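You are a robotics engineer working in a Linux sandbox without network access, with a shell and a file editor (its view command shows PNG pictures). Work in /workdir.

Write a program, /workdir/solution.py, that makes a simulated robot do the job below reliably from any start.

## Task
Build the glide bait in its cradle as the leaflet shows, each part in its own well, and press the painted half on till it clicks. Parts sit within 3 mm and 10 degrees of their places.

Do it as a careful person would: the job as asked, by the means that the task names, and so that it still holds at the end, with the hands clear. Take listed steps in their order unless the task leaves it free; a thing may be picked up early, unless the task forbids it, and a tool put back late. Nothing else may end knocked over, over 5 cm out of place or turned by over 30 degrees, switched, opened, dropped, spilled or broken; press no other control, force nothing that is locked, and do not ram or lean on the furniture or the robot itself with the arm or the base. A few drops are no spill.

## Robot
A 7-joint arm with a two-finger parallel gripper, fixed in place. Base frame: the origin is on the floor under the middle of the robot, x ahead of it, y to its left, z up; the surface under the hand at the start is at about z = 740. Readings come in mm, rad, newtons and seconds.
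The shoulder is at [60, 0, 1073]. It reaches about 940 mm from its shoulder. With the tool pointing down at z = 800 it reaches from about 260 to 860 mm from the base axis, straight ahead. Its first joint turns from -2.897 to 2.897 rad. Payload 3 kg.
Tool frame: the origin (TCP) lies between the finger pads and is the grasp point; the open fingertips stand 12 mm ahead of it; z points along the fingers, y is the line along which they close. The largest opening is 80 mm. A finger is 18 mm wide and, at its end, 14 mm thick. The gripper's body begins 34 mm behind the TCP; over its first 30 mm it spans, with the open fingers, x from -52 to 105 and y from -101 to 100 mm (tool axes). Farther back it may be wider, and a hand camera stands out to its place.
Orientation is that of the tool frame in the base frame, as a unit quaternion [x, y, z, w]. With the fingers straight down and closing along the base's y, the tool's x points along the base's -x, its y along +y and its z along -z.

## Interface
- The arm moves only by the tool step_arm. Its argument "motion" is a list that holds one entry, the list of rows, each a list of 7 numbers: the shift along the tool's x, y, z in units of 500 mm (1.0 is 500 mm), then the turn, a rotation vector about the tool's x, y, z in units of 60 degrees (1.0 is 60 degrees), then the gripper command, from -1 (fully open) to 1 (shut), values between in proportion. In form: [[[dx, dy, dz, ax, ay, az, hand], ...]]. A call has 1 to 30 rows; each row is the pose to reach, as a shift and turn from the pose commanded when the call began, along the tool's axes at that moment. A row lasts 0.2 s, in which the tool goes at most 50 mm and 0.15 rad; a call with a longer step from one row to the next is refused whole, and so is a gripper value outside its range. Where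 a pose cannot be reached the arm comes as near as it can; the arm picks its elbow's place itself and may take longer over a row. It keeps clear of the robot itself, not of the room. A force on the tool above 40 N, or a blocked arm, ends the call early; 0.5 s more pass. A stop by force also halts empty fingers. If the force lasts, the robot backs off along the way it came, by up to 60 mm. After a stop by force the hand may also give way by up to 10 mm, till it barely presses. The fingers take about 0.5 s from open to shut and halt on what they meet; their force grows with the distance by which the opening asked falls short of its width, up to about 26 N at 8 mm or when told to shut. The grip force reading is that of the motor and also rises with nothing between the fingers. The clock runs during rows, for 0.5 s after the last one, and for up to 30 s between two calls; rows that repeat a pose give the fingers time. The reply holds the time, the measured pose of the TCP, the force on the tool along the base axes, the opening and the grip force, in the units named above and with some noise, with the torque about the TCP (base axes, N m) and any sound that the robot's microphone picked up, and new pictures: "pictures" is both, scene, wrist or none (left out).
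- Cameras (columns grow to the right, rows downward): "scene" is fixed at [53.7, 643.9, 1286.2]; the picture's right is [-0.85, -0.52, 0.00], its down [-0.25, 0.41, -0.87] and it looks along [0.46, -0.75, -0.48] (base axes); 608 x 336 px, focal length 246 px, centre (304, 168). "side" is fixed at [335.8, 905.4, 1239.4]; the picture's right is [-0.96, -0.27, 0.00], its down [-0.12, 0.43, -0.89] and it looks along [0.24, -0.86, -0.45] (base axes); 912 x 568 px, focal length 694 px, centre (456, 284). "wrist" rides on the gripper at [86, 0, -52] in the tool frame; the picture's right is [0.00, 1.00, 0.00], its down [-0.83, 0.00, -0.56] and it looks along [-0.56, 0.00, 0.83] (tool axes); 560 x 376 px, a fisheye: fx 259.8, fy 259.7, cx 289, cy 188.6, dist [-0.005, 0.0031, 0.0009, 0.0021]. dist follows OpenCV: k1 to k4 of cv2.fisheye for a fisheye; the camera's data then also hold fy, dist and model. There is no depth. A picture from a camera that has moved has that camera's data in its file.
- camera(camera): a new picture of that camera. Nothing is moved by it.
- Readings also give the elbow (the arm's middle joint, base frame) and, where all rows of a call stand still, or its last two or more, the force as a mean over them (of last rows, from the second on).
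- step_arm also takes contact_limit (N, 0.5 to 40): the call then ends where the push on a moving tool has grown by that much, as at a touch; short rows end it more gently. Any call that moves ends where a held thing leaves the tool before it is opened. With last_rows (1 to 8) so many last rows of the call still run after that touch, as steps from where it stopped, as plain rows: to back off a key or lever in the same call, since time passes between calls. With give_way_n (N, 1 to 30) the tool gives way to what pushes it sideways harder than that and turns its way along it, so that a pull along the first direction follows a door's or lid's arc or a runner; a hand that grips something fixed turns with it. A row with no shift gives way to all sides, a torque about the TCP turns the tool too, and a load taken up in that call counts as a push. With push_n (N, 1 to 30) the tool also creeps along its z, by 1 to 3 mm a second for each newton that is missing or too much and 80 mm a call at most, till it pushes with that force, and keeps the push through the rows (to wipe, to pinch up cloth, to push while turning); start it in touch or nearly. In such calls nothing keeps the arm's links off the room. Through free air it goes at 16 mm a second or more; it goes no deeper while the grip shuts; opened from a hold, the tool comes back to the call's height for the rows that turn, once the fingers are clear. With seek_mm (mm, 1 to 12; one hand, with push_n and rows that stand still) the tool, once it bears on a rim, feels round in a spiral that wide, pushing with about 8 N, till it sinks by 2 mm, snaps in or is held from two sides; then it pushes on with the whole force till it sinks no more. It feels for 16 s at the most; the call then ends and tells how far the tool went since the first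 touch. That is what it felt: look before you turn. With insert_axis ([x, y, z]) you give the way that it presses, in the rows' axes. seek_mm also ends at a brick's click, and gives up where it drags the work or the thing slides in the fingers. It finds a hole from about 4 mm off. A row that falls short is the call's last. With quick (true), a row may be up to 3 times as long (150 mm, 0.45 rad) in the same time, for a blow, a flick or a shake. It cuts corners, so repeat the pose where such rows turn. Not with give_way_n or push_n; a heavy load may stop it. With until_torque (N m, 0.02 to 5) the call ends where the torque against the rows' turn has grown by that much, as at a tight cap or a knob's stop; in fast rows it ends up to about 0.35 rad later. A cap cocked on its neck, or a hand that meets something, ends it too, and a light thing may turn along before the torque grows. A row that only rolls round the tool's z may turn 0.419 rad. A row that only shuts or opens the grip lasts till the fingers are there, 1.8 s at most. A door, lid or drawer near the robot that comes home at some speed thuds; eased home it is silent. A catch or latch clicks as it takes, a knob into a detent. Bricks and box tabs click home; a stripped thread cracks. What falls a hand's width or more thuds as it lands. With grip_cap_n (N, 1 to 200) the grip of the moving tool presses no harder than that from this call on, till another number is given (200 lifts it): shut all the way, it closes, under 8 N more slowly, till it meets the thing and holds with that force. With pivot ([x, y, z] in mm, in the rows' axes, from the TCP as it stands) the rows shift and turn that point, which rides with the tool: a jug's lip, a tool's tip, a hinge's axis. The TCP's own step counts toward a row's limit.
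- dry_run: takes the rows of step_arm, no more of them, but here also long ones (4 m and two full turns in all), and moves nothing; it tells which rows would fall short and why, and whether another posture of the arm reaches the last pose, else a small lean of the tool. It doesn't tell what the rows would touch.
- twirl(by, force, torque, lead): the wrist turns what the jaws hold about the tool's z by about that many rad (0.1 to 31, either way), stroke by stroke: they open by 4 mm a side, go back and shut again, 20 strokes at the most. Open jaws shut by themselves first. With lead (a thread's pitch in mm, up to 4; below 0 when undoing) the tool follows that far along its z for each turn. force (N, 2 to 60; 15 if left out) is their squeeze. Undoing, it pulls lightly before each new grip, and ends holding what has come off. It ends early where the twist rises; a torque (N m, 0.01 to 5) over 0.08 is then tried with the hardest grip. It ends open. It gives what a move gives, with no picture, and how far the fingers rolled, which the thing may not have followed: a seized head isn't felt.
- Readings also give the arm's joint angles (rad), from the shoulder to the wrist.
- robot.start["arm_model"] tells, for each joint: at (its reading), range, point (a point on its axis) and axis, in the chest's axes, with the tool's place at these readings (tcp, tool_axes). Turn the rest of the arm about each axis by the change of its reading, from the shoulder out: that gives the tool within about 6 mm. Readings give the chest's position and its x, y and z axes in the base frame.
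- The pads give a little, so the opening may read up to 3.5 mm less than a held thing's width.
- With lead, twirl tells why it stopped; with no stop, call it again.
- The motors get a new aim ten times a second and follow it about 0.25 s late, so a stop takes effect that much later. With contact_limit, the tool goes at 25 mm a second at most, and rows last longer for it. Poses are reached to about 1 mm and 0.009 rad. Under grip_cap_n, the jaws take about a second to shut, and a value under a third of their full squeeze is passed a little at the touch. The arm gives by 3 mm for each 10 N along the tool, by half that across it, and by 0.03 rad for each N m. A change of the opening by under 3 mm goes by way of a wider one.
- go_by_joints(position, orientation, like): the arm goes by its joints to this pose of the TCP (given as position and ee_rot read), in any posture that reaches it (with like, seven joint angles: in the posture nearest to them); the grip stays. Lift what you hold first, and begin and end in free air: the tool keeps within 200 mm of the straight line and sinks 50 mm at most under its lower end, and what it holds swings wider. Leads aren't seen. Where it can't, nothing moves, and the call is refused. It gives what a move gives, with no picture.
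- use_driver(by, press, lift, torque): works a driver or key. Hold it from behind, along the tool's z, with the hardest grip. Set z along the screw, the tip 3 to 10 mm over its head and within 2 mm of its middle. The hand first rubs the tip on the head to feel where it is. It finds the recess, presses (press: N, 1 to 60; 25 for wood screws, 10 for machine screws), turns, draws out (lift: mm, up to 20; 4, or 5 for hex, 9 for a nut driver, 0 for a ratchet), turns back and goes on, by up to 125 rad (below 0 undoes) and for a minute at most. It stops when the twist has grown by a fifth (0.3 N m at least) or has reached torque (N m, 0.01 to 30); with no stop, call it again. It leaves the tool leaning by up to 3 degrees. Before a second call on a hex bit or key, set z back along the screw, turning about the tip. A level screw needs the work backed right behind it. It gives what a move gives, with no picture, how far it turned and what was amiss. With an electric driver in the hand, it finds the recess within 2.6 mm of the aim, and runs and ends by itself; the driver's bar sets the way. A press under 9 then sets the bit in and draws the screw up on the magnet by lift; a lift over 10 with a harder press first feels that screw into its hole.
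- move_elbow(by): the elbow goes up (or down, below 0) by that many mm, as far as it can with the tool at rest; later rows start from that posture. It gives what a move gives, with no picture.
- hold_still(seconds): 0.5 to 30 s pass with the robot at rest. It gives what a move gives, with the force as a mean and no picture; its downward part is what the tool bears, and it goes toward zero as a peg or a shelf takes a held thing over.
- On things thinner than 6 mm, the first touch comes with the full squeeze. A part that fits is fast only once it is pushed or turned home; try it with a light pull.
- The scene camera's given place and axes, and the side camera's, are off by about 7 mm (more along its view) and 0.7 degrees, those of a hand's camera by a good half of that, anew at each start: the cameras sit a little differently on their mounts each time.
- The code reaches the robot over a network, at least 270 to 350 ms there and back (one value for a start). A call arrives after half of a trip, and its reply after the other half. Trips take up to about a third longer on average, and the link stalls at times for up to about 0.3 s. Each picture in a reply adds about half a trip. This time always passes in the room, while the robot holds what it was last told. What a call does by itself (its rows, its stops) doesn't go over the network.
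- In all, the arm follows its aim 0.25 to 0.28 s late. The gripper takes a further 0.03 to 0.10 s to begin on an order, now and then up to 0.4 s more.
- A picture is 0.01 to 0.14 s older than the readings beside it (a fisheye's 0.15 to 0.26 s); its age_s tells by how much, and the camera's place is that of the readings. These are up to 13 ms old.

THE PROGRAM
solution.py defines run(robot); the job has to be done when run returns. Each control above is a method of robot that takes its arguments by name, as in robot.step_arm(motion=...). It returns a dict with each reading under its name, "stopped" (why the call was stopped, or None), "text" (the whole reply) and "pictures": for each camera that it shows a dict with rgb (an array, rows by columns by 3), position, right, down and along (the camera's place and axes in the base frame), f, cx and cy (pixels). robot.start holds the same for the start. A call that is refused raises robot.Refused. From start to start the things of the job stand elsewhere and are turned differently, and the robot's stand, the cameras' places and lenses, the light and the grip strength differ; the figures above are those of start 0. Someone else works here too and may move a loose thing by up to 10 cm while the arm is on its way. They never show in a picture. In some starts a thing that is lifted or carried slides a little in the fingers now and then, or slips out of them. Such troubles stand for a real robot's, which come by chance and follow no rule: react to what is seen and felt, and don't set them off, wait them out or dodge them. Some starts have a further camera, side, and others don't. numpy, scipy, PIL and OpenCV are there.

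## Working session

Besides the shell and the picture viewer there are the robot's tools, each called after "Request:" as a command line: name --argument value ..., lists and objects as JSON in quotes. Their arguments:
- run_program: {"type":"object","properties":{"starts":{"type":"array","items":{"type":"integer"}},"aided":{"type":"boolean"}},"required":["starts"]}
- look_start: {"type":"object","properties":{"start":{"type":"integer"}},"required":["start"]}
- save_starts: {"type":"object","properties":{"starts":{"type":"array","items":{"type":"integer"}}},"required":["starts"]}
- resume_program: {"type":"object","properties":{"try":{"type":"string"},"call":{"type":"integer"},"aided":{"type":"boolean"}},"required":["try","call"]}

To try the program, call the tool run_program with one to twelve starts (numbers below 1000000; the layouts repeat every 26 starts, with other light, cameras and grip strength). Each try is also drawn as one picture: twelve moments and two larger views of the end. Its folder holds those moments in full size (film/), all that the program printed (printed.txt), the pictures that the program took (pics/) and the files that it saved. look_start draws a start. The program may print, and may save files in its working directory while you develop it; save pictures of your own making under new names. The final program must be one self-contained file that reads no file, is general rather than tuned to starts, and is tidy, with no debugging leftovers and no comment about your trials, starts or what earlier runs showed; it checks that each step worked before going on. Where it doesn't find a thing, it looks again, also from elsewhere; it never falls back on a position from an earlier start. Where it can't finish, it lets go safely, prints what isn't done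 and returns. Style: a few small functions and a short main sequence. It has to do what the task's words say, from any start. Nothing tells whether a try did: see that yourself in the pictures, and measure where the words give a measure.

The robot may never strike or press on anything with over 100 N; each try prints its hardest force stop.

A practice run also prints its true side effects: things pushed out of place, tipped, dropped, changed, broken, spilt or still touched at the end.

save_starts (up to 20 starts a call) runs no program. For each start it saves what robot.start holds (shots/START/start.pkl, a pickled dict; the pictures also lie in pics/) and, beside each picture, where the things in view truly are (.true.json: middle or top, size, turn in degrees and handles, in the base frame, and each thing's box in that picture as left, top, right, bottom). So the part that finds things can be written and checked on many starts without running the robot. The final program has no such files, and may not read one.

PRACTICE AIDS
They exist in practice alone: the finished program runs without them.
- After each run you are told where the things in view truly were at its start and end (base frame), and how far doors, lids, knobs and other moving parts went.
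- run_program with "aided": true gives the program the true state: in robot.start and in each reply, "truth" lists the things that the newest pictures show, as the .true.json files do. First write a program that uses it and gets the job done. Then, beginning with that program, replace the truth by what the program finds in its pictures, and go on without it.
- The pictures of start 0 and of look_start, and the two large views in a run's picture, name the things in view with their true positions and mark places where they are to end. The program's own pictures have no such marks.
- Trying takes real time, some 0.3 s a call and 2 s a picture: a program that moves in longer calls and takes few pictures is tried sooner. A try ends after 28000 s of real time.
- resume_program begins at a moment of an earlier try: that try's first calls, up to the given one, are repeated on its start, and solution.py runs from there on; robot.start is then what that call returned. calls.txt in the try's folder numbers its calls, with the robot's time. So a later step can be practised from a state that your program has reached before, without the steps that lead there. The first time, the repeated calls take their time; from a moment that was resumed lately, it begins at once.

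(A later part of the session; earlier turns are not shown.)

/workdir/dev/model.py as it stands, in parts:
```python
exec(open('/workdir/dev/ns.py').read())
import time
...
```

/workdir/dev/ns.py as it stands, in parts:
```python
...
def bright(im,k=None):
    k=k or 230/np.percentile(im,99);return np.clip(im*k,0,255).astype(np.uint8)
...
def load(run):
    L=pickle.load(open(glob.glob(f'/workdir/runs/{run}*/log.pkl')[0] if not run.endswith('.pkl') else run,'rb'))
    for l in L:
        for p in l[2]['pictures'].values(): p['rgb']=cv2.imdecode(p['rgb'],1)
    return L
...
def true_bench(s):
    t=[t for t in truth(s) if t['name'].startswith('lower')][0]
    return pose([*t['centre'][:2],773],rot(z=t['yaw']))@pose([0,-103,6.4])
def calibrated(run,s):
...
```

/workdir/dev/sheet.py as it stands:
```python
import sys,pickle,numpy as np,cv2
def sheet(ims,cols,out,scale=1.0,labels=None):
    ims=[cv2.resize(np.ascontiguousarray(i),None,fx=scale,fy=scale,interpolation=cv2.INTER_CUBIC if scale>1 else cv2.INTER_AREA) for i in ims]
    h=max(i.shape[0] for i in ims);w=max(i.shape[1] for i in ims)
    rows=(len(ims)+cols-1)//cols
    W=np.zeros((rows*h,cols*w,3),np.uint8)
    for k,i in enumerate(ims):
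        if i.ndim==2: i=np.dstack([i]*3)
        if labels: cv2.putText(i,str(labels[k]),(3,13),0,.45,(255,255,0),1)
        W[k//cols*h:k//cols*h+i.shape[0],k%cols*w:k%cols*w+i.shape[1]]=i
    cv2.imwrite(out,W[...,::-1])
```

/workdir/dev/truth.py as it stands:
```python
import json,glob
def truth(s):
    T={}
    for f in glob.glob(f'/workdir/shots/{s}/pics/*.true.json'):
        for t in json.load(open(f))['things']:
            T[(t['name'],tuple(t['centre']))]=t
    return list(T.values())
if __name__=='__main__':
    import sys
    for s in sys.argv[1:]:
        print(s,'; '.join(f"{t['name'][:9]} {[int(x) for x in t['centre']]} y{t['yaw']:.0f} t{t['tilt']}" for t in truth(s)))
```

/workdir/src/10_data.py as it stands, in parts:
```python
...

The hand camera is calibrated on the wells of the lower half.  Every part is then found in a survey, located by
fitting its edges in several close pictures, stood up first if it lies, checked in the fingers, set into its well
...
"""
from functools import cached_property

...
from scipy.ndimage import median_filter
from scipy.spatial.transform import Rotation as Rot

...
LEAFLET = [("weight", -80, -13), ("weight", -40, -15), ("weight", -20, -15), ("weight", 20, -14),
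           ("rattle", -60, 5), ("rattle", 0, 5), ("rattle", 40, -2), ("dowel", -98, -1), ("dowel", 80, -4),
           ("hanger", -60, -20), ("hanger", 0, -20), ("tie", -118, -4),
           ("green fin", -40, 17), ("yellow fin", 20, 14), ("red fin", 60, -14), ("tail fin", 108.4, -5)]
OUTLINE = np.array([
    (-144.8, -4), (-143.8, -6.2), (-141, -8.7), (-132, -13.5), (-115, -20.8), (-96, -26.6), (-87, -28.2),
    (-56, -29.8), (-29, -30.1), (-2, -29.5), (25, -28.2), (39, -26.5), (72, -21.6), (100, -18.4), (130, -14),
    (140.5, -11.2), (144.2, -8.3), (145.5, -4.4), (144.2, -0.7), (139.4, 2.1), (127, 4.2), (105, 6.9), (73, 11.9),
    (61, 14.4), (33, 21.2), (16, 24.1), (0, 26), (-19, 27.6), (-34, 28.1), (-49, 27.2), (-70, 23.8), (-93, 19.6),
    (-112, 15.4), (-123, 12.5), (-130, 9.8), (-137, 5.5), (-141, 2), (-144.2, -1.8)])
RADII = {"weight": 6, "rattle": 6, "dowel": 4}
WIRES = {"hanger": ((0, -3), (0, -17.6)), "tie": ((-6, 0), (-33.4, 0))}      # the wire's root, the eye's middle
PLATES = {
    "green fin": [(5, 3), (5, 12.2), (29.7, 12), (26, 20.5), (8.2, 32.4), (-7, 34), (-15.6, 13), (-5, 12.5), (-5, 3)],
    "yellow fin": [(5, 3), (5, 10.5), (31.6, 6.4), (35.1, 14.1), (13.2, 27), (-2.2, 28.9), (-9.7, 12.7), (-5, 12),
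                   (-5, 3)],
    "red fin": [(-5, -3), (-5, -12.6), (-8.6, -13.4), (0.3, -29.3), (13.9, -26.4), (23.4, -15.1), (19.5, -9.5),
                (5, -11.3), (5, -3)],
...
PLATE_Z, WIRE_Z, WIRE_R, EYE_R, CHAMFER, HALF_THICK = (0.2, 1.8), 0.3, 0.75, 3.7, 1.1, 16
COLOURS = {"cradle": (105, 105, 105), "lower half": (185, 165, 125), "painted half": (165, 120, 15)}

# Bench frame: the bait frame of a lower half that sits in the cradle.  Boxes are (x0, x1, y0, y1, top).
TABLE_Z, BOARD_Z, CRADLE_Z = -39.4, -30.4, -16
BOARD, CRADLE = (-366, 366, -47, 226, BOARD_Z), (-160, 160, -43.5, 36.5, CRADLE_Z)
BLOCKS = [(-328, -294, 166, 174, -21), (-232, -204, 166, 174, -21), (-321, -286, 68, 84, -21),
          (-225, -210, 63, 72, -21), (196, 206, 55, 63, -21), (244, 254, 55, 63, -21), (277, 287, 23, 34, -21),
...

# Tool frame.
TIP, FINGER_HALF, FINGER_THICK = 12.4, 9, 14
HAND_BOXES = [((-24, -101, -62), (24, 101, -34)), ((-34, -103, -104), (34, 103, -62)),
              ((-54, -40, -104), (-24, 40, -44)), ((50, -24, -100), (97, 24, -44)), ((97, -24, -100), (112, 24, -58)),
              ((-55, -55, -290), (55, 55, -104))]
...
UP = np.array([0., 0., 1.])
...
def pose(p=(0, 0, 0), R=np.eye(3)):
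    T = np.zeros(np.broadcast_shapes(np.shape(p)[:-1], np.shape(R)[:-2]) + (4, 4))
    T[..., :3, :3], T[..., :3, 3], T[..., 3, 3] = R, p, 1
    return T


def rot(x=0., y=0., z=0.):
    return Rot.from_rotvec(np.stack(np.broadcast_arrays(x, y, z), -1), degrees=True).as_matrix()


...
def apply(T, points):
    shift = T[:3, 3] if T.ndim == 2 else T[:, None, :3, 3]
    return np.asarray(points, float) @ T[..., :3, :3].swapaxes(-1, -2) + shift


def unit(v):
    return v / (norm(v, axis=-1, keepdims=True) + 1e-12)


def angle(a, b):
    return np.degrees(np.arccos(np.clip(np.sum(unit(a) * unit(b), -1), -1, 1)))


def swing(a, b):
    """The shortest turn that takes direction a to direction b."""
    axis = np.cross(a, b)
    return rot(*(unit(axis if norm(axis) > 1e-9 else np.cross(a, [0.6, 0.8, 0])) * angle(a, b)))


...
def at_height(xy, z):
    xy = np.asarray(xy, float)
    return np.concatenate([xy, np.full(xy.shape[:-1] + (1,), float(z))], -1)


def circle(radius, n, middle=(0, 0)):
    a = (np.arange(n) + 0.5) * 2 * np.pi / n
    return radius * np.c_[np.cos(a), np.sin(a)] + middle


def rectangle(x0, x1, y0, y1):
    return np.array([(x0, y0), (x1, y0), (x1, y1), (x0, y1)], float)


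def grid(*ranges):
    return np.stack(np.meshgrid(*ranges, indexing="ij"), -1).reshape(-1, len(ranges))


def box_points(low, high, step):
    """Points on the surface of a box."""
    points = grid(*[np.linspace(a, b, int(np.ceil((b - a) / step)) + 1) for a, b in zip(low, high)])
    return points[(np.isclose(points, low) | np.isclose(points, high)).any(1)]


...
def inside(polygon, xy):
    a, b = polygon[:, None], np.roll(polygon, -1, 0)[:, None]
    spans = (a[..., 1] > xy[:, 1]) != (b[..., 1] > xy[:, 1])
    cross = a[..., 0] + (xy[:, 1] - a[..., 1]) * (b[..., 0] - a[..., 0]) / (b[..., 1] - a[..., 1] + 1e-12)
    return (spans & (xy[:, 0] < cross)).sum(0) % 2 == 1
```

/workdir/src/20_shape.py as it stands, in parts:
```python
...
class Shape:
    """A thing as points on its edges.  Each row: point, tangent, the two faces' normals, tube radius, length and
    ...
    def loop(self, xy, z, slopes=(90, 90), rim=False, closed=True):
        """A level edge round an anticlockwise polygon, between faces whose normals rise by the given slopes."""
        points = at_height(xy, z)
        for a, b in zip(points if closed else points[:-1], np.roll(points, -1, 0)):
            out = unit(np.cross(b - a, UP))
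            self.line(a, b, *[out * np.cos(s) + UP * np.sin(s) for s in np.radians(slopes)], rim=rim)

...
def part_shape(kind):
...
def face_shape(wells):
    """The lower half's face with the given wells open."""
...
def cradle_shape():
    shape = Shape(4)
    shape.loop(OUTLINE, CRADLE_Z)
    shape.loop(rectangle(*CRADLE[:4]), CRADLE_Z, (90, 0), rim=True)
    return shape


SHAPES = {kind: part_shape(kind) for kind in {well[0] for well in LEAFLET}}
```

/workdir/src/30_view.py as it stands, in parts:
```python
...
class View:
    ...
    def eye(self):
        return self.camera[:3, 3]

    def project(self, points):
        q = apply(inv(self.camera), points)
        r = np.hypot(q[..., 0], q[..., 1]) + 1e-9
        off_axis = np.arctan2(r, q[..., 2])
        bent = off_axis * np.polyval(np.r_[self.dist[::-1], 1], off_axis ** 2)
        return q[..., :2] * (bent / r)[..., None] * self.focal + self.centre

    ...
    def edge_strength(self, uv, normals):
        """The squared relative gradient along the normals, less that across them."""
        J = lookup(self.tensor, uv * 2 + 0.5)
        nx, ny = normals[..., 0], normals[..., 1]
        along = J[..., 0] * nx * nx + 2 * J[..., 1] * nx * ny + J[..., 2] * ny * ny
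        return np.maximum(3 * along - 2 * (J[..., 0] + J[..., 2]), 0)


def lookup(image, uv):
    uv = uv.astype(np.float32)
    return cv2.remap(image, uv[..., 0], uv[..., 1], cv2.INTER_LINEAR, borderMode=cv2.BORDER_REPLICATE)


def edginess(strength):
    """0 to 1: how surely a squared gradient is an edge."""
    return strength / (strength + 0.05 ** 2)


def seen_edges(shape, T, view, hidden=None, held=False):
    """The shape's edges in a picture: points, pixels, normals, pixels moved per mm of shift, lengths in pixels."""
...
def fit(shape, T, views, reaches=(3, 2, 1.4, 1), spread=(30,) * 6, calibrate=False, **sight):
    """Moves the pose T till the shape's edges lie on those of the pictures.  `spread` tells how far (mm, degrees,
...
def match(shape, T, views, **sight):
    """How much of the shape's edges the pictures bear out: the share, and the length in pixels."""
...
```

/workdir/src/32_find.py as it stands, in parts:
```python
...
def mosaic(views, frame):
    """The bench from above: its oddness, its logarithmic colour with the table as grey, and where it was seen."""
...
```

View /tmp/a.png

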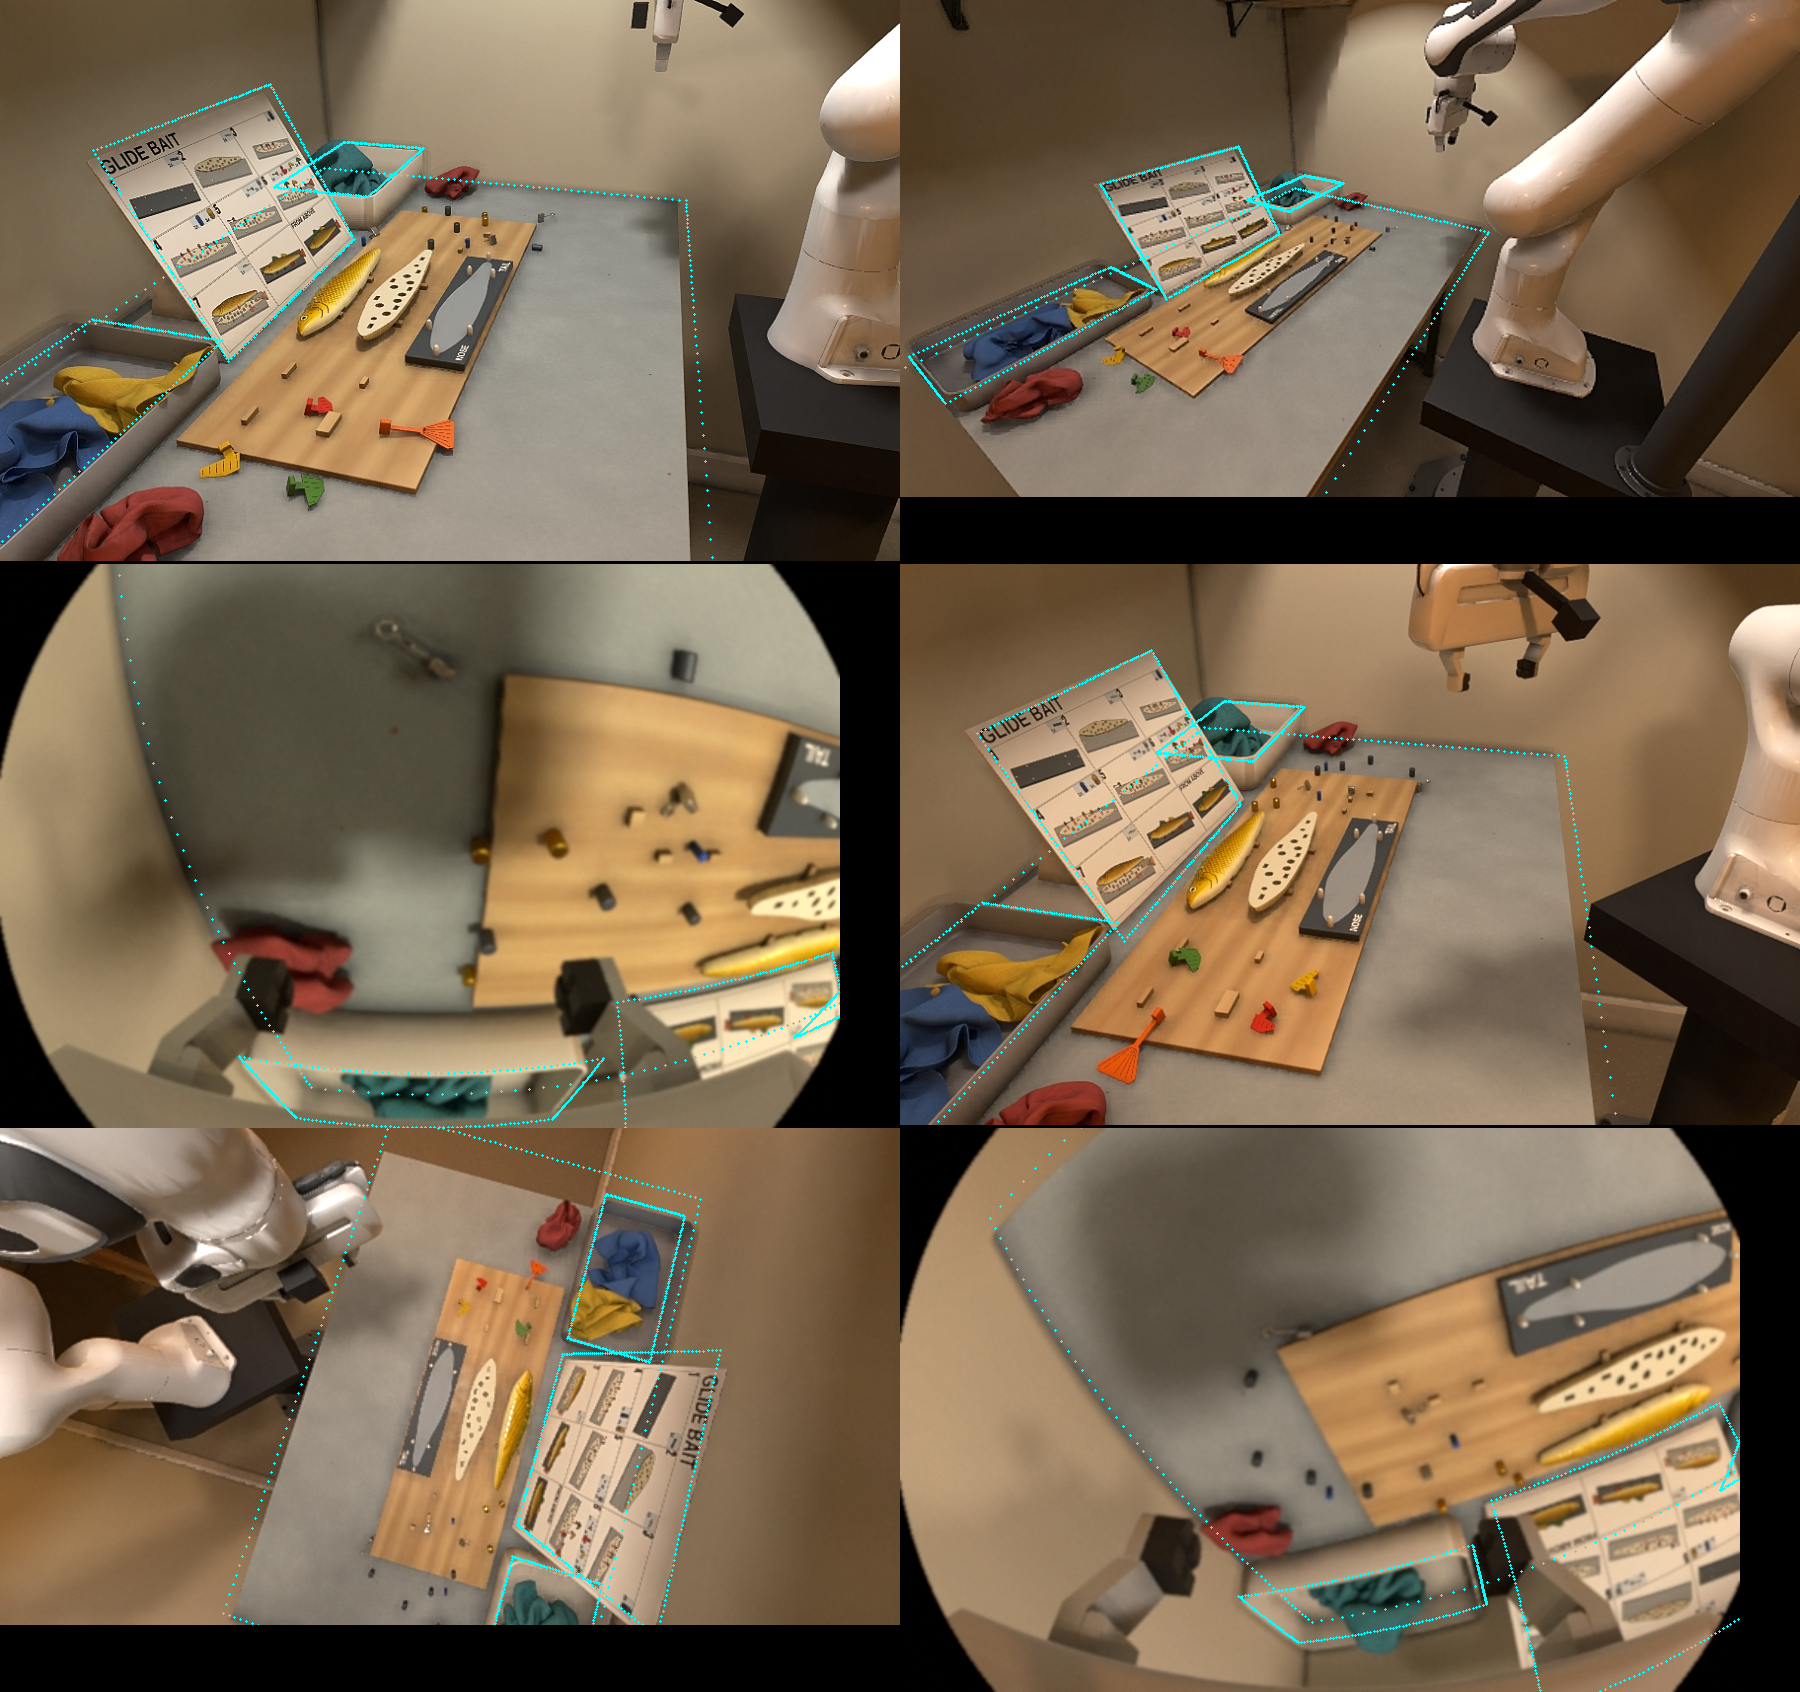

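```bash
cd /workdir && python3 - <<'E'
s=open('/workdir/src/10_data.py').read()
a=s.index("BOARD, CRADLE = ");b=s.index("# Tool frame.")
s=s[:a]+'''BOARD, CRADLE = (-368, 368, -47, 229, BOARD_Z), (-160, 160, -43.5, 36.5, CRADLE_Z)
BLOCKS = [(-328, -294, 166, 174, -21), (-232, -204, 166, 174, -21), (-321, -286, 68, 84, -21),
          (-225, -210, 63, 72, -21), (196, 206, 55, 63, -21), (244, 254, 55, 63, -21), (277, 287, 23, 34, -21),
          (46, 55, 73, 130, -22.4), (-74, -65, 73, 130, -22.4), (46, 55, 163, 222, -22.4), (-74, -65, 163, 222, -22.4)]
BACKDROP = [(-600, -232, 244, 460, 18), (250, 590, 244, 460, 38), (588, 620, -300, 460, 900)]      # two bins, a wall
POSTS = [(-148.6, -3.7), (-89, 24), (-88.5, -32.5), (89.5, 13.5), (90, -24), (149.3, -3.7)]
LEAFLET_X, LEAFLET_Y, LEAFLET_SLOPE, CLOTH_TOP = 222, 251, 2.0, 0
MAP_X, MAP_Y = np.arange(-600., 620), np.arange(-300., 460)

'''+s[b:]
s=s.replace('''"painted half": (165, 120, 15)}
''','''"painted half": (165, 120, 15)}
# Logarithms of red and of blue over green, with the table as grey.
TINTS = {"weight": (0.05, -0.1), "hanger": (0.1, -0.17), "tie": (0.1, -0.17), "wood": (0.22, -0.35),
         "dowel": (-0.2, 0.4), "rattle": (0.35, -1), "green fin": (-0.27, -0.8), "yellow fin": (0.28, -1.65),
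         "red fin": (1.2, -0.35), "tail fin": (0.8, -1.1), "cloth": (0.8, -0.1)}
''').replace("from scipy.spatial.transform","from scipy.spatial import ConvexHull\nfrom scipy.spatial.transform")
s=s.replace("from functools import cached_property","from functools import cache, cached_property")
open('/workdir/src/10_data.py','w').write(s)

s=open('/workdir/src/20_shape.py').read()
s=s.replace('''SHAPES = {kind: part_shape(kind) for kind in {well[0] for well in LEAFLET}}
''','''def dome_shape():
    shape = Shape(2.5)
    shape.loop(OUTLINE, 2)
    return shape


SHAPES = {kind: part_shape(kind) for kind, _, _ in LEAFLET}
SHAPES.update({"cradle": cradle_shape(), "lower half": face_shape(LEAFLET), "painted half": dome_shape()})


@cache
def rests(kind):
    """The directions in a part that point up when it rests on a level ground."""
    if kind in RADII:
        return [UP, np.array([1., 0, 0])]
    hull, found = ConvexHull(SHAPES[kind].points), []
    corners = hull.points[hull.simplices]
    areas = norm(np.cross(corners[:, 1] - corners[:, 0], corners[:, 2] - corners[:, 0]), axis=1) / 2
    ups = -hull.equations[:, :3]
    flat = (angle(ups[:, None], ups) < 3) @ areas
    for k in np.argsort(-flat):
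        if flat[k] > 25 and all(angle(ups[k], up) > 9 for up in found) and (kind in PLATES or ups[k, 2] > -0.1):
            found.append(ups[k])
    return found
''')
open('/workdir/src/20_shape.py','w').write(s)
E
cat >> src/32_find.py <<'E'
def edge_maps(view, middle, half=170):
    """Blurred maps of the edges round a point, one below the other for eight directions, and their corner."""
    corner = np.round(view.project(middle)) - half
    uv = np.stack(np.meshgrid(np.arange(2 * half), np.arange(2 * half)), -1) + corner
    maps = [edginess(view.edge_strength(uv, np.array([np.cos(a), np.sin(a)]))) for a in np.arange(8) * np.pi / 8]
    return np.vstack([cv2.GaussianBlur(m.astype(np.float32), (0, 0), 1.5) for m in maps]), corner


def rough_poses(kind, views, middle, grounds, ups):
    """Poses of a part near a point, for each way that it may lie, with the best-fitting ones first."""
    shape, found = SHAPES[kind], []
    maps = [edge_maps(view, middle) for view in views]
    centre = (shape.points.max(0) + shape.points.min(0)) / 2
    size = norm(shape.points - centre, axis=1).max()
    shifts = at_height(grid(*[np.linspace(-1, 1, 17) * (6 + size / 2.5)] * 2), 0)
    for up in ups:
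        turns = [0] if kind in RADII and up[2] > 0.99 else np.linspace(0, 360, int(12 + 1.8 * size), endpoint=False)
        for R, ground in ((rot(z=turn) @ swing(up, UP), ground) for turn in turns for ground in grounds):
            T = pose(at_height(middle[:2] - (R @ centre)[:2], ground - (shape.points @ R[2]).min()), R)
            scores = np.zeros(len(shifts))
            for view, (image, corner) in zip(views, maps):
                P, uv, normals, _, length = seen_edges(shape, T, view)
                if len(P):
                    sheet = np.round(np.arctan2(normals[:, 1], normals[:, 0]) * 8 / np.pi) % 8 * image.shape[1]
                    moved = view.project(P.mean(0) + shifts) - view.project(P.mean(0))
                    spots = np.clip((uv - corner)[:, None] + moved, 0, image.shape[1] - 1)
                    scores += length @ (lookup(image, spots + sheet[:, None, None] * (0, 1)) - 0.25)
            found.append((scores.max(), pose(shifts[scores.argmax()]) @ T))
    return [T for _, T in sorted(found, key=lambda item: -item[0])]


def merit(kind, T, views):
    share, length = match(SHAPES[kind], T, views)
    return (share - 0.4) * np.sqrt(length)


def identify(kinds, views, middle, grounds, leaning=False):
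    """Which of the kinds lies near the point, and how."""
    found = []
    for kind in kinds:
        ups = [*rests(kind), *(up for up in SPHERE if leaning and (kind in PLATES or up[2] > -0.2))]
        for T in rough_poses(kind, views, middle, grounds, ups)[:10]:
            found.append((kind, fit(SHAPES[kind], T, views, spread=(10, 10, 10, 20, 20, 20))))
    return max(found, key=lambda item: merit(*item, views))


E
python3 - <<'E'
s=open('/workdir/src/10_data.py').read()
s+='''

SPHERE = Rot.create_group("I").apply(unit(np.array([0.1, 0.37, 1])))      # sixty directions all round


'''
open('/workdir/src/10_data.py','w').write(s.replace("% 2 == 1\n\n\n\n","% 2 == 1\n\n\n"))
E
cat > src/50_bench.py <<'E'
# ------------------------------------------------------------------------------------------------- the bench
HAND = np.vstack([box_points(low, high, 14 if high[2] > -100 else 28) for low, high in HAND_BOXES])
HAND = HAND[(HAND[:, 2] > -70) | (abs(HAND[:, 0]) > 33) | (abs(HAND[:, 1]) > 50)]
FINGER = np.vstack([box_points((-FINGER_HALF, 0, -4), (FINGER_HALF, FINGER_THICK, TIP), 4.6),
                    box_points((-FINGER_HALF, 2, -30), (FINGER_HALF, 24, -17), 9)])


def finger_points(opening):
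    one = FINGER + (0, opening / 2, 0)
    return np.vstack([one, one * (1, -1, 1)])


def cells(points):
    """The rows and columns of bench points in the maps."""
    return tuple(np.clip(np.round(points[..., k] - axis[0]), 0, len(axis) - 1).astype(int)
                 for k, axis in ((1, MAP_Y), (0, MAP_X)))


def grown(image, by):
    return cv2.dilate(image, cv2.getStructuringElement(cv2.MORPH_ELLIPSE, (2 * by + 1,) * 2))


def stamp(heights, points, top=None):
    """Raises a height map under the convex outline of the points."""
    mask = cv2.fillConvexPoly(np.zeros(heights.shape, np.uint8), cv2.convexHull(np.int32(cells(points)[::-1]).T), 1)
    np.maximum(heights, points[:, 2].max() if top is None else top, out=heights, where=mask > 0)


def fixtures():
    heights = np.full((len(MAP_Y), len(MAP_X)), TABLE_Z, np.float32)
    for box in [BOARD, CRADLE, *BLOCKS, *BACKDROP]:
        stamp(heights, rectangle(*box[:4]), box[4])
    for post in POSTS:
        stamp(heights, circle(4, 8, post), 0)
    leaflet = abs(MAP_X) < LEAFLET_X
    heights[:, leaflet] = np.maximum(heights[:, leaflet], TABLE_Z + (MAP_Y[:, None] - LEAFLET_Y) * LEAFLET_SLOPE)
    return heights


class Thing:
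    """Something loose.  Till it has been located, only its rough outline and the kinds it may be are known."""

    def __init__(self, kinds, outline, weight=1.):
        self.kinds, self.outline, self.weight, self.T = kinds, outline, weight, None

    @property
    def middle(self):
        return (self.outline.min(0) + self.outline.max(0)) / 2

    def put(self, kind, T):
        self.kinds, self.T, self.outline = [kind], T, apply(T, SHAPES[kind].points)
        if kind == "painted half":
            self.outline = apply(T, at_height(OUTLINE, HALF_THICK))
        return self

    def solids(self):
        """Convex pieces that cover it: a part's peg is taller than its wire or plate."""
        if self.T is None or self.kinds[0] in RADII or self.kinds[0] in COLOURS:
            return [self.outline]
        peg = (abs(SHAPES[self.kinds[0]].points[:, :2]) < (6.1, 3.1)).all(1)
        return [self.outline[peg], self.outline[~peg]]


class Bench:
    """What is known of the bench: its frame, the two halves, the loose parts and the seated ones by their wells."""

    def __init__(self, frame):
        self.frame, self.ground, self.halves, self.loose, self.seated = frame, fixtures(), {}, [], {}

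    def local(self, points):
        return apply(inv(self.frame), points)

    def well(self, well):
        return self.frame @ pose((*well[1:], 0))

    def heights(self, without=None):
        heights = self.ground.copy()
        for thing in [*self.halves.values(), *self.loose, *self.seated.values()]:
            for solid in thing.solids() if thing is not without else []:
                stamp(heights, self.local(solid))
        return heights

    def grounds(self, point, within=14):
        """The heights of the level grounds near a point, in the base frame."""
        near = self.ground[cells(self.local(point + at_height(grid(*[np.arange(-within, within + 1)] * 2), 0)))]
        return [self.frame[2, 3] + z for z in (TABLE_Z, BOARD_Z, CRADLE_Z) if (abs(near - z) < 0.1).any()]

    def room(self, tools, opening, without=None, load=np.zeros((0, 3))):
        """For each tool pose, the least height of the fingers and their load, and of the hand less a margin, over
        what is under them."""
        tools, gaps = (inv(self.frame) @ tools).astype(np.float32), []
        for points, heights in ((np.vstack([finger_points(opening), load]), grown(self.heights(without), 1)),
                                (HAND, grown(self.heights(), 8) + 3)):
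            moved = (apply(batch, points) for batch in np.array_split(tools, len(tools) // 1000 + 1))
            gaps.append(np.concatenate([(P[..., 2] - heights[cells(P)]).min(1) for P in moved]))
        return np.minimum(*gaps)

    def take_stock(self, views):
        """Lists the loose things in the pictures."""
        odd, colour, free = mosaic(views, self.frame)
        tint = cv2.GaussianBlur(colour[..., ::2] - colour[..., 1:2], (0, 0), 1)
        nearest = np.array(list(TINTS))[np.argmin([norm(tint - t, axis=2) for t in TINTS.values()], 0)]
        self.ground, self.loose = fixtures(), []
        for cloth in patches(free & (nearest == "cloth"), 2500):
            stamp(self.ground, cloth, CLOTH_TOP)
        heights = self.heights()
        free &= grown(np.uint8(heights > CRADLE_Z + 8), 2) == 0
        for kind in [kind for kind in PLATES if all(well[0] != kind for well in self.seated)]:
            for patch in patches(free & (nearest == kind), 160)[:2]:
                self.loose.append(Thing([kind], self.rough_outline(patch), len(patch)))
                free[grown(np.uint8(marked(patch)), 5) > 0] = False
        odd = cv2.GaussianBlur(odd * free, (0, 0), 4)
        for j, i in np.argwhere((odd == grown(odd, 10)) & (odd > 0.14) & free):
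            distances = {kind: norm(tint[j - 3:j + 4, i - 3:i + 4].mean((0, 1)) - TINTS[kind])
                         for kind in [*RADII, *WIRES]}
            kinds = [kind for kind, d in distances.items() if d < min(distances.values()) + 0.25]
            fixture = (self.ground[j - 4:j + 5, i - 4:i + 5] > BOARD_Z + 1).any()
            outline = self.rough_outline(circle(8, 8, (MAP_X[i], MAP_Y[j])))
            self.loose.append(Thing(kinds, outline, odd[j, i] * (0.4 if fixture else 1)))

    def rough_outline(self, xy):
        ground = min(np.median(self.ground[cells(xy)]), CRADLE_Z)
        return apply(self.frame, np.vstack([at_height(xy, ground), at_height(xy, ground + 19)]))


def patches(mask, least):
    """The bench points of each patch of a map with so many cells at least, the largest first."""
    _, labels, stats, _ = cv2.connectedComponentsWithStats(cv2.morphologyEx(np.uint8(mask), cv2.MORPH_OPEN, np.ones((3, 3))))
    large = [k + 1 for k in np.argsort(-stats[1:, 4]) if stats[k + 1, 4] >= least]
    return [np.argwhere(labels == k)[:, ::-1] + (MAP_X[0], MAP_Y[0]) for k in large]


def marked(xy):
    mask = np.zeros((len(MAP_Y), len(MAP_X)), bool)
    mask[cells(xy)] = True
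    return mask


E
cat > /tmp/t.py <<'E'
exec(open('/workdir/dev/ns.py').read())
import time
np.set_printoptions(precision=2)
for k in ('hanger','tie','red fin','green fin','tail fin'): print(k,[tuple(np.round(u,2).tolist()) for u in rests(k)])
print(len(HAND),len(FINGER),angle(SPHERE[:,None],SPHERE[None]).__add__(np.eye(60)*999).min(1).max())
ims=[]
for s in (0,9,12,19):
    V,T=calibrated(f'008_start{s}',s);B=true_bench(s)
    M=pickle.load(open(f'dev/cache/mos{s}.pkl','rb'));mosaic=lambda *a:(M[0].copy(),M[1],M[2].copy())
    b=Bench(B);b.halves={'lower half':Thing([],None).put('lower half',B@pose([0,103,-6.4])),'painted half':Thing([],None).put('painted half',B@pose([0,195,-22.4]))}
    t=time.time();b.take_stock(None);print(time.time()-t,len(b.loose))
    im=bright(np.exp(M[1])*100*M[2][...,None],1.6)[::-1].copy()
    for th in b.loose:
        P=b.local(th.outline);j,i=cells(P);cv2.polylines(im,[cv2.convexHull(np.int32([i,len(MAP_Y)-1-j]).T)],True,(0,255,255))
        cv2.putText(im,''.join(k[0] for k in th.kinds)+'%.2f'%th.weight,(int(i.max()),int(len(MAP_Y)-1-j.mean())),0,.4,(255,255,255))
    ims.append(im[150:640,60:1180])
sheet(ims,2,'/tmp/a.png',.85)
E
python3 /tmp/t.py
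```

```text
hanger [(-0.0, -1.0, -0.0), (-0.99, 0.16, -0.0), (0.99, 0.16, 0.0), (0.0, 0.44, 0.9), (-1.0, 0.0, -0.0), (1.0, 0.0, 0.0), (0.0, 0.0, 1.0)]
tie [(-0.01, -1.0, 0.0), (-0.01, 1.0, 0.01), (-1.0, -0.0, -0.0), (0.27, 0.23, 0.94), (0.27, -0.22, 0.94), (-0.0, -0.0, 1.0), (0.28, -0.0, 0.96)]
red fin [(-0.0, -1.0, -0.0), (-0.28, 0.24, 0.93), (-0.23, 0.19, -0.96), (-0.07, 0.33, 0.94), (-0.06, 0.26, -0.96), (-0.69, -0.73, -0.0), (0.99, -0.13, 0.0), (0.63, 0.35, 0.69), (0.54, 0.3, -0.78), (0.0, 0.0, -1.0), (0.0, 0.0, 1.0), (-0.72, -0.5, 0.47), (-0.45, -0.0, 0.89), (0.42, 0.35, 0.84), (-0.37, -0.0, -0.93), (0.87, 0.49, 0.0), (-0.57, -0.19, 0.8)]
green fin [(-0.03, -0.28, 0.96), (-0.0, -0.22, -0.98), (-0.55, 0.84, -0.0), (0.0, 1.0, -0.0), (0.5, -0.2, 0.84), (0.41, -0.17, -0.9), (0.87, 0.49, 0.0), (-0.29, -0.13, 0.95), (-0.24, -0.1, -0.97), (-0.0, 0.0, 1.0), (-0.0, -0.0, -1.0), (-0.42, 0.36, -0.84), (0.93, -0.38, 0.0), (0.69, 0.03, 0.73), (-0.56, -0.83, 0.0), (-0.48, 0.3, 0.83)]
tail fin [(-0.13, -0.0, 0.99), (-0.1, -0.0, -0.99), (0.26, 0.97, 0.0), (0.26, -0.97, -0.0), (-0.07, -0.2, 0.98), (-0.07, 0.2, 0.98), (-0.06, 0.15, -0.99), (-0.06, -0.15, -0.99), (-0.0, 0.39, 0.92), (0.0, -0.39, 0.92), (1.0, 0.0, 0.0), (0.0, 0.32, -0.95), (0.0, -0.32, -0.95), (0.1, 0.65, 0.75), (0.1, -0.65, 0.75), (0.11, 0.64, -0.76), (0.11, -0.64, -0.76), (-1.0, -0.0, -0.0), (0.23, -0.95, 0.22), (0.23, 0.95, 0.22), (0.24, -0.94, -0.23), (0.24, 0.94, -0.23)]
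825 132 14.72550155482755
1.3013596534729004 52
0.9891507625579834 52
1.1436715126037598 57
0.7572982311248779 61
```

View /tmp/a.png

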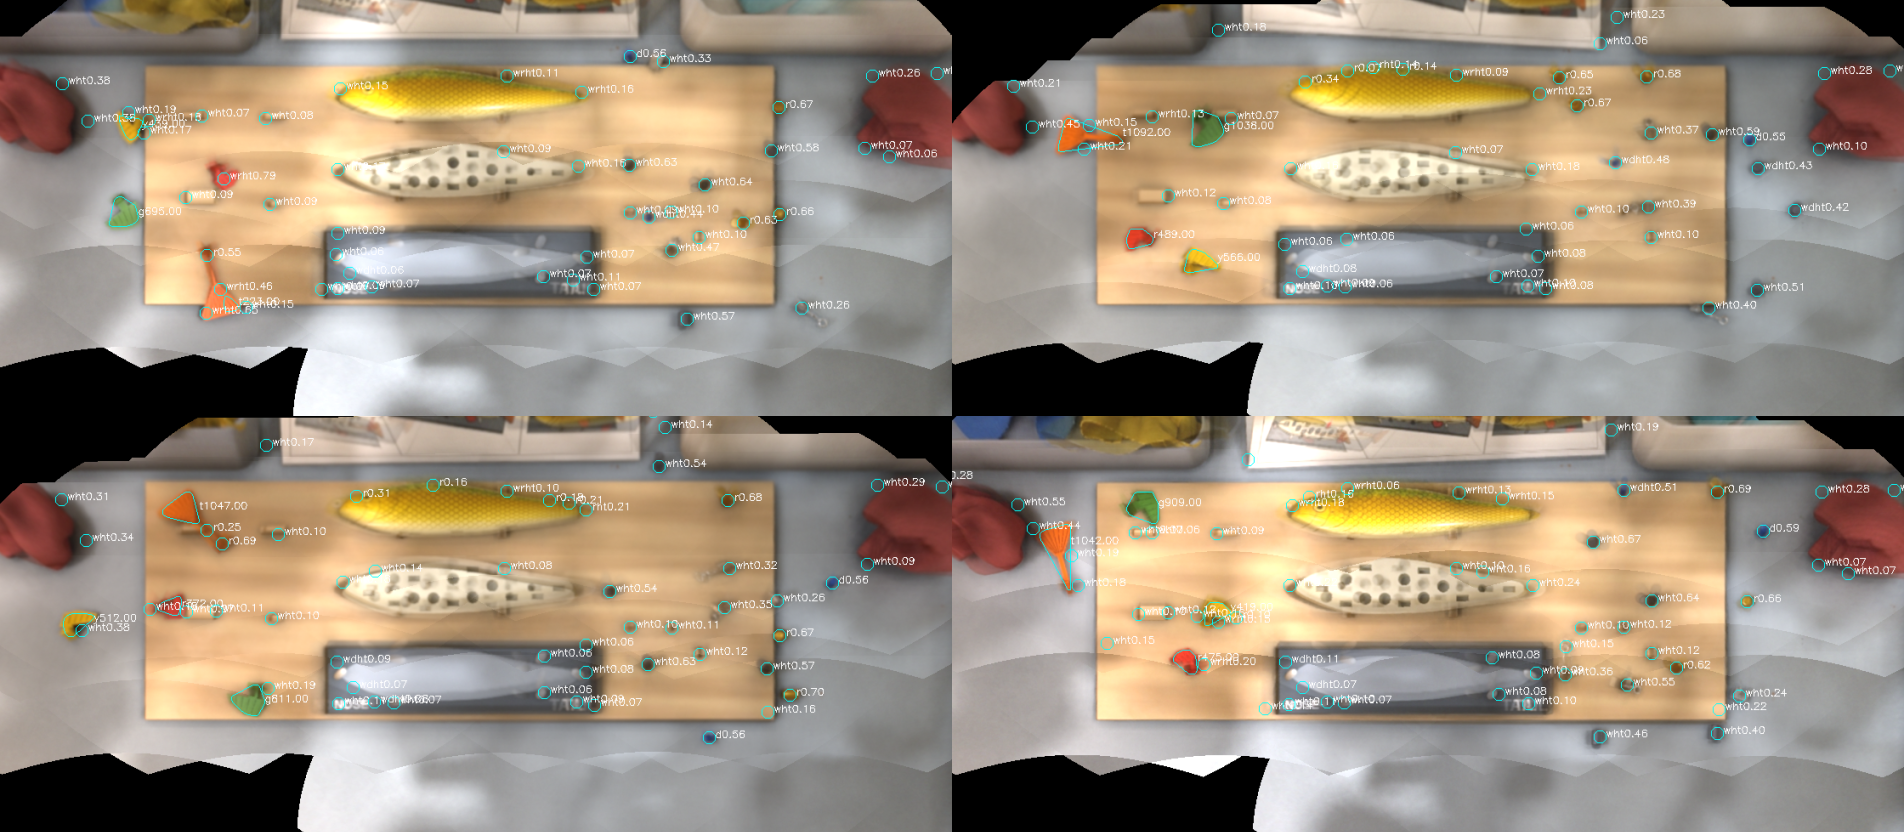

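```bash
cd /workdir && python3 - <<'E'
s=open('/workdir/src/10_data.py').read()
a=s.index("# Logarithms of red");b=s.index("\n# Bench frame:")
s=s[:a]+'''# A tint is the logarithm of red and of blue over green, with the table as grey; a hue is its direction.
TINTS = {"weight": (0.05, -0.1), "hanger": (0.1, -0.17), "tie": (0.1, -0.17), "dowel": (-0.15, 0.25),
         "rattle": (0.35, -0.95)}
HUES = {"red fin": (-32, 10), "tail fin": (-65, -32), "yellow fin": (-93, -65), "green fin": (-150, -93)}
# The directions in a part that point up when it rests on level ground, if it does not stand upright.
RESTS = {"weight": [(1, 0, 0)], "rattle": [(1, 0, 0)], "dowel": [(1, 0, 0)],
         "hanger": [(0, 0.39, 0.92), (1, 0, 0), (0, -1, 0)], "tie": [(0.26, 0, 0.97), (0, 1, 0)],
         "green fin": [(-0.03, -0.28, 0.96), (0, -0.22, -0.98)], "yellow fin": [(-0.1, -0.3, 0.95), (0, -0.25, -0.97)],
         "red fin": [(-0.15, 0.29, 0.94), (-0.12, 0.23, -0.96)], "tail fin": [(-0.13, 0, 0.99), (-0.1, 0, -0.99)]}
'''+s[b:]
s=s.replace("from scipy.spatial import ConvexHull\n","")
open('/workdir/src/10_data.py','w').write(s)
s=open('/workdir/src/20_shape.py').read()
s=s[:s.index("@cache\ndef rests")]
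open('/workdir/src/20_shape.py','w').write(s)
s=open('/workdir/src/32_find.py').read()
s=s.replace("ups = [*rests(kind), *(up","ups = [UP, *unit(np.array(RESTS[kind], float)), *(up")
open('/workdir/src/32_find.py','w').write(s)
s=open('/workdir/src/50_bench.py').read()
a=s.index("    def take_stock");b=s.index("    def rough_outline")
s=s[:a]+'''    def take_stock(self, views):
        """Lists the loose things in the pictures: fins by their colour, the others by standing out."""
        odd, colour, free = mosaic(views, self.frame)
        tint = cv2.GaussianBlur(colour[..., ::2] - colour[..., 1:2], (0, 0), 1)
        hue = np.where(free & (norm(tint, axis=2) > 0.6), np.degrees(np.arctan2(tint[..., 1], tint[..., 0])), 180)
        self.ground, self.loose = fixtures(), []
        for cloth in patches(abs(hue + 5) < 20, 2500):
            stamp(self.ground, cloth, CLOTH_TOP)
        taken = self.heights() > CRADLE_Z - 1
        free &= ~taken
        doubtful = (grown(taken, 13) | grown(self.ground > BOARD_Z + 1, 4)) > 0
        for kind, (low, high) in HUES.items():
            found = patches(free & (hue > low) & (hue < high), 200)
            sizes = [np.minimum(norm(tint[cells(p)], axis=1), 2) @ np.where(doubtful[cells(p)], 0.3, 1) for p in found]
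            if found and all(well[0] != kind for well in self.seated):
                fin = Thing([kind], self.rough_outline(found[np.argmax(sizes)]))
                self.loose.append(fin)
        doubtful |= grown(self.heights() > self.ground, 10) > 0
        odd = cv2.GaussianBlur(odd * free, (0, 0), 4)
        for j, i in np.argwhere((odd == grown(odd, 10)) & (odd > 0.14) & free):
            off = {kind: norm(tint[j - 3:j + 4, i - 3:i + 4].mean((0, 1)) - TINTS[kind]) for kind in TINTS}
            kinds = [kind for kind in TINTS if off[kind] < min(off.values()) + 0.25]
            outline = self.rough_outline(circle(8, 8, (MAP_X[i], MAP_Y[j])))
            self.loose.append(Thing(kinds, outline, odd[j, i] * (0.3 if doubtful[j, i] else 1)))

'''+s[b:]
s=s[:s.index("def marked")]
s=s.replace("    return cv2.dilate(image, cv2","    return cv2.dilate(image.astype(np.uint8) if image.dtype == bool else image,\n                      cv2")
s=s.replace("for solid in thing.solids() if thing is not without else []:","for solid in thing.solids() if thing is not without and thing.weight > 0.2 else []:")
open('/workdir/src/50_bench.py','w').write(s)
E
sed -i '/rests(k)/d' /tmp/t.py; sed -i 's/cv2.polylines(im,\(.*\),True,(0,255,255))/cv2.polylines(im,\1,True,(0,255,255) if th.weight>.2 else (90,0,90))/; s/^        cv2.putText/        if th.weight>.12: cv2.putText/' /tmp/t.py; python3 /tmp/t.py
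```

```text
825 132 14.72550155482755
0.23752999305725098 48
0.2332470417022705 51
0.2848649024963379 57
0.3256971836090088 58
```

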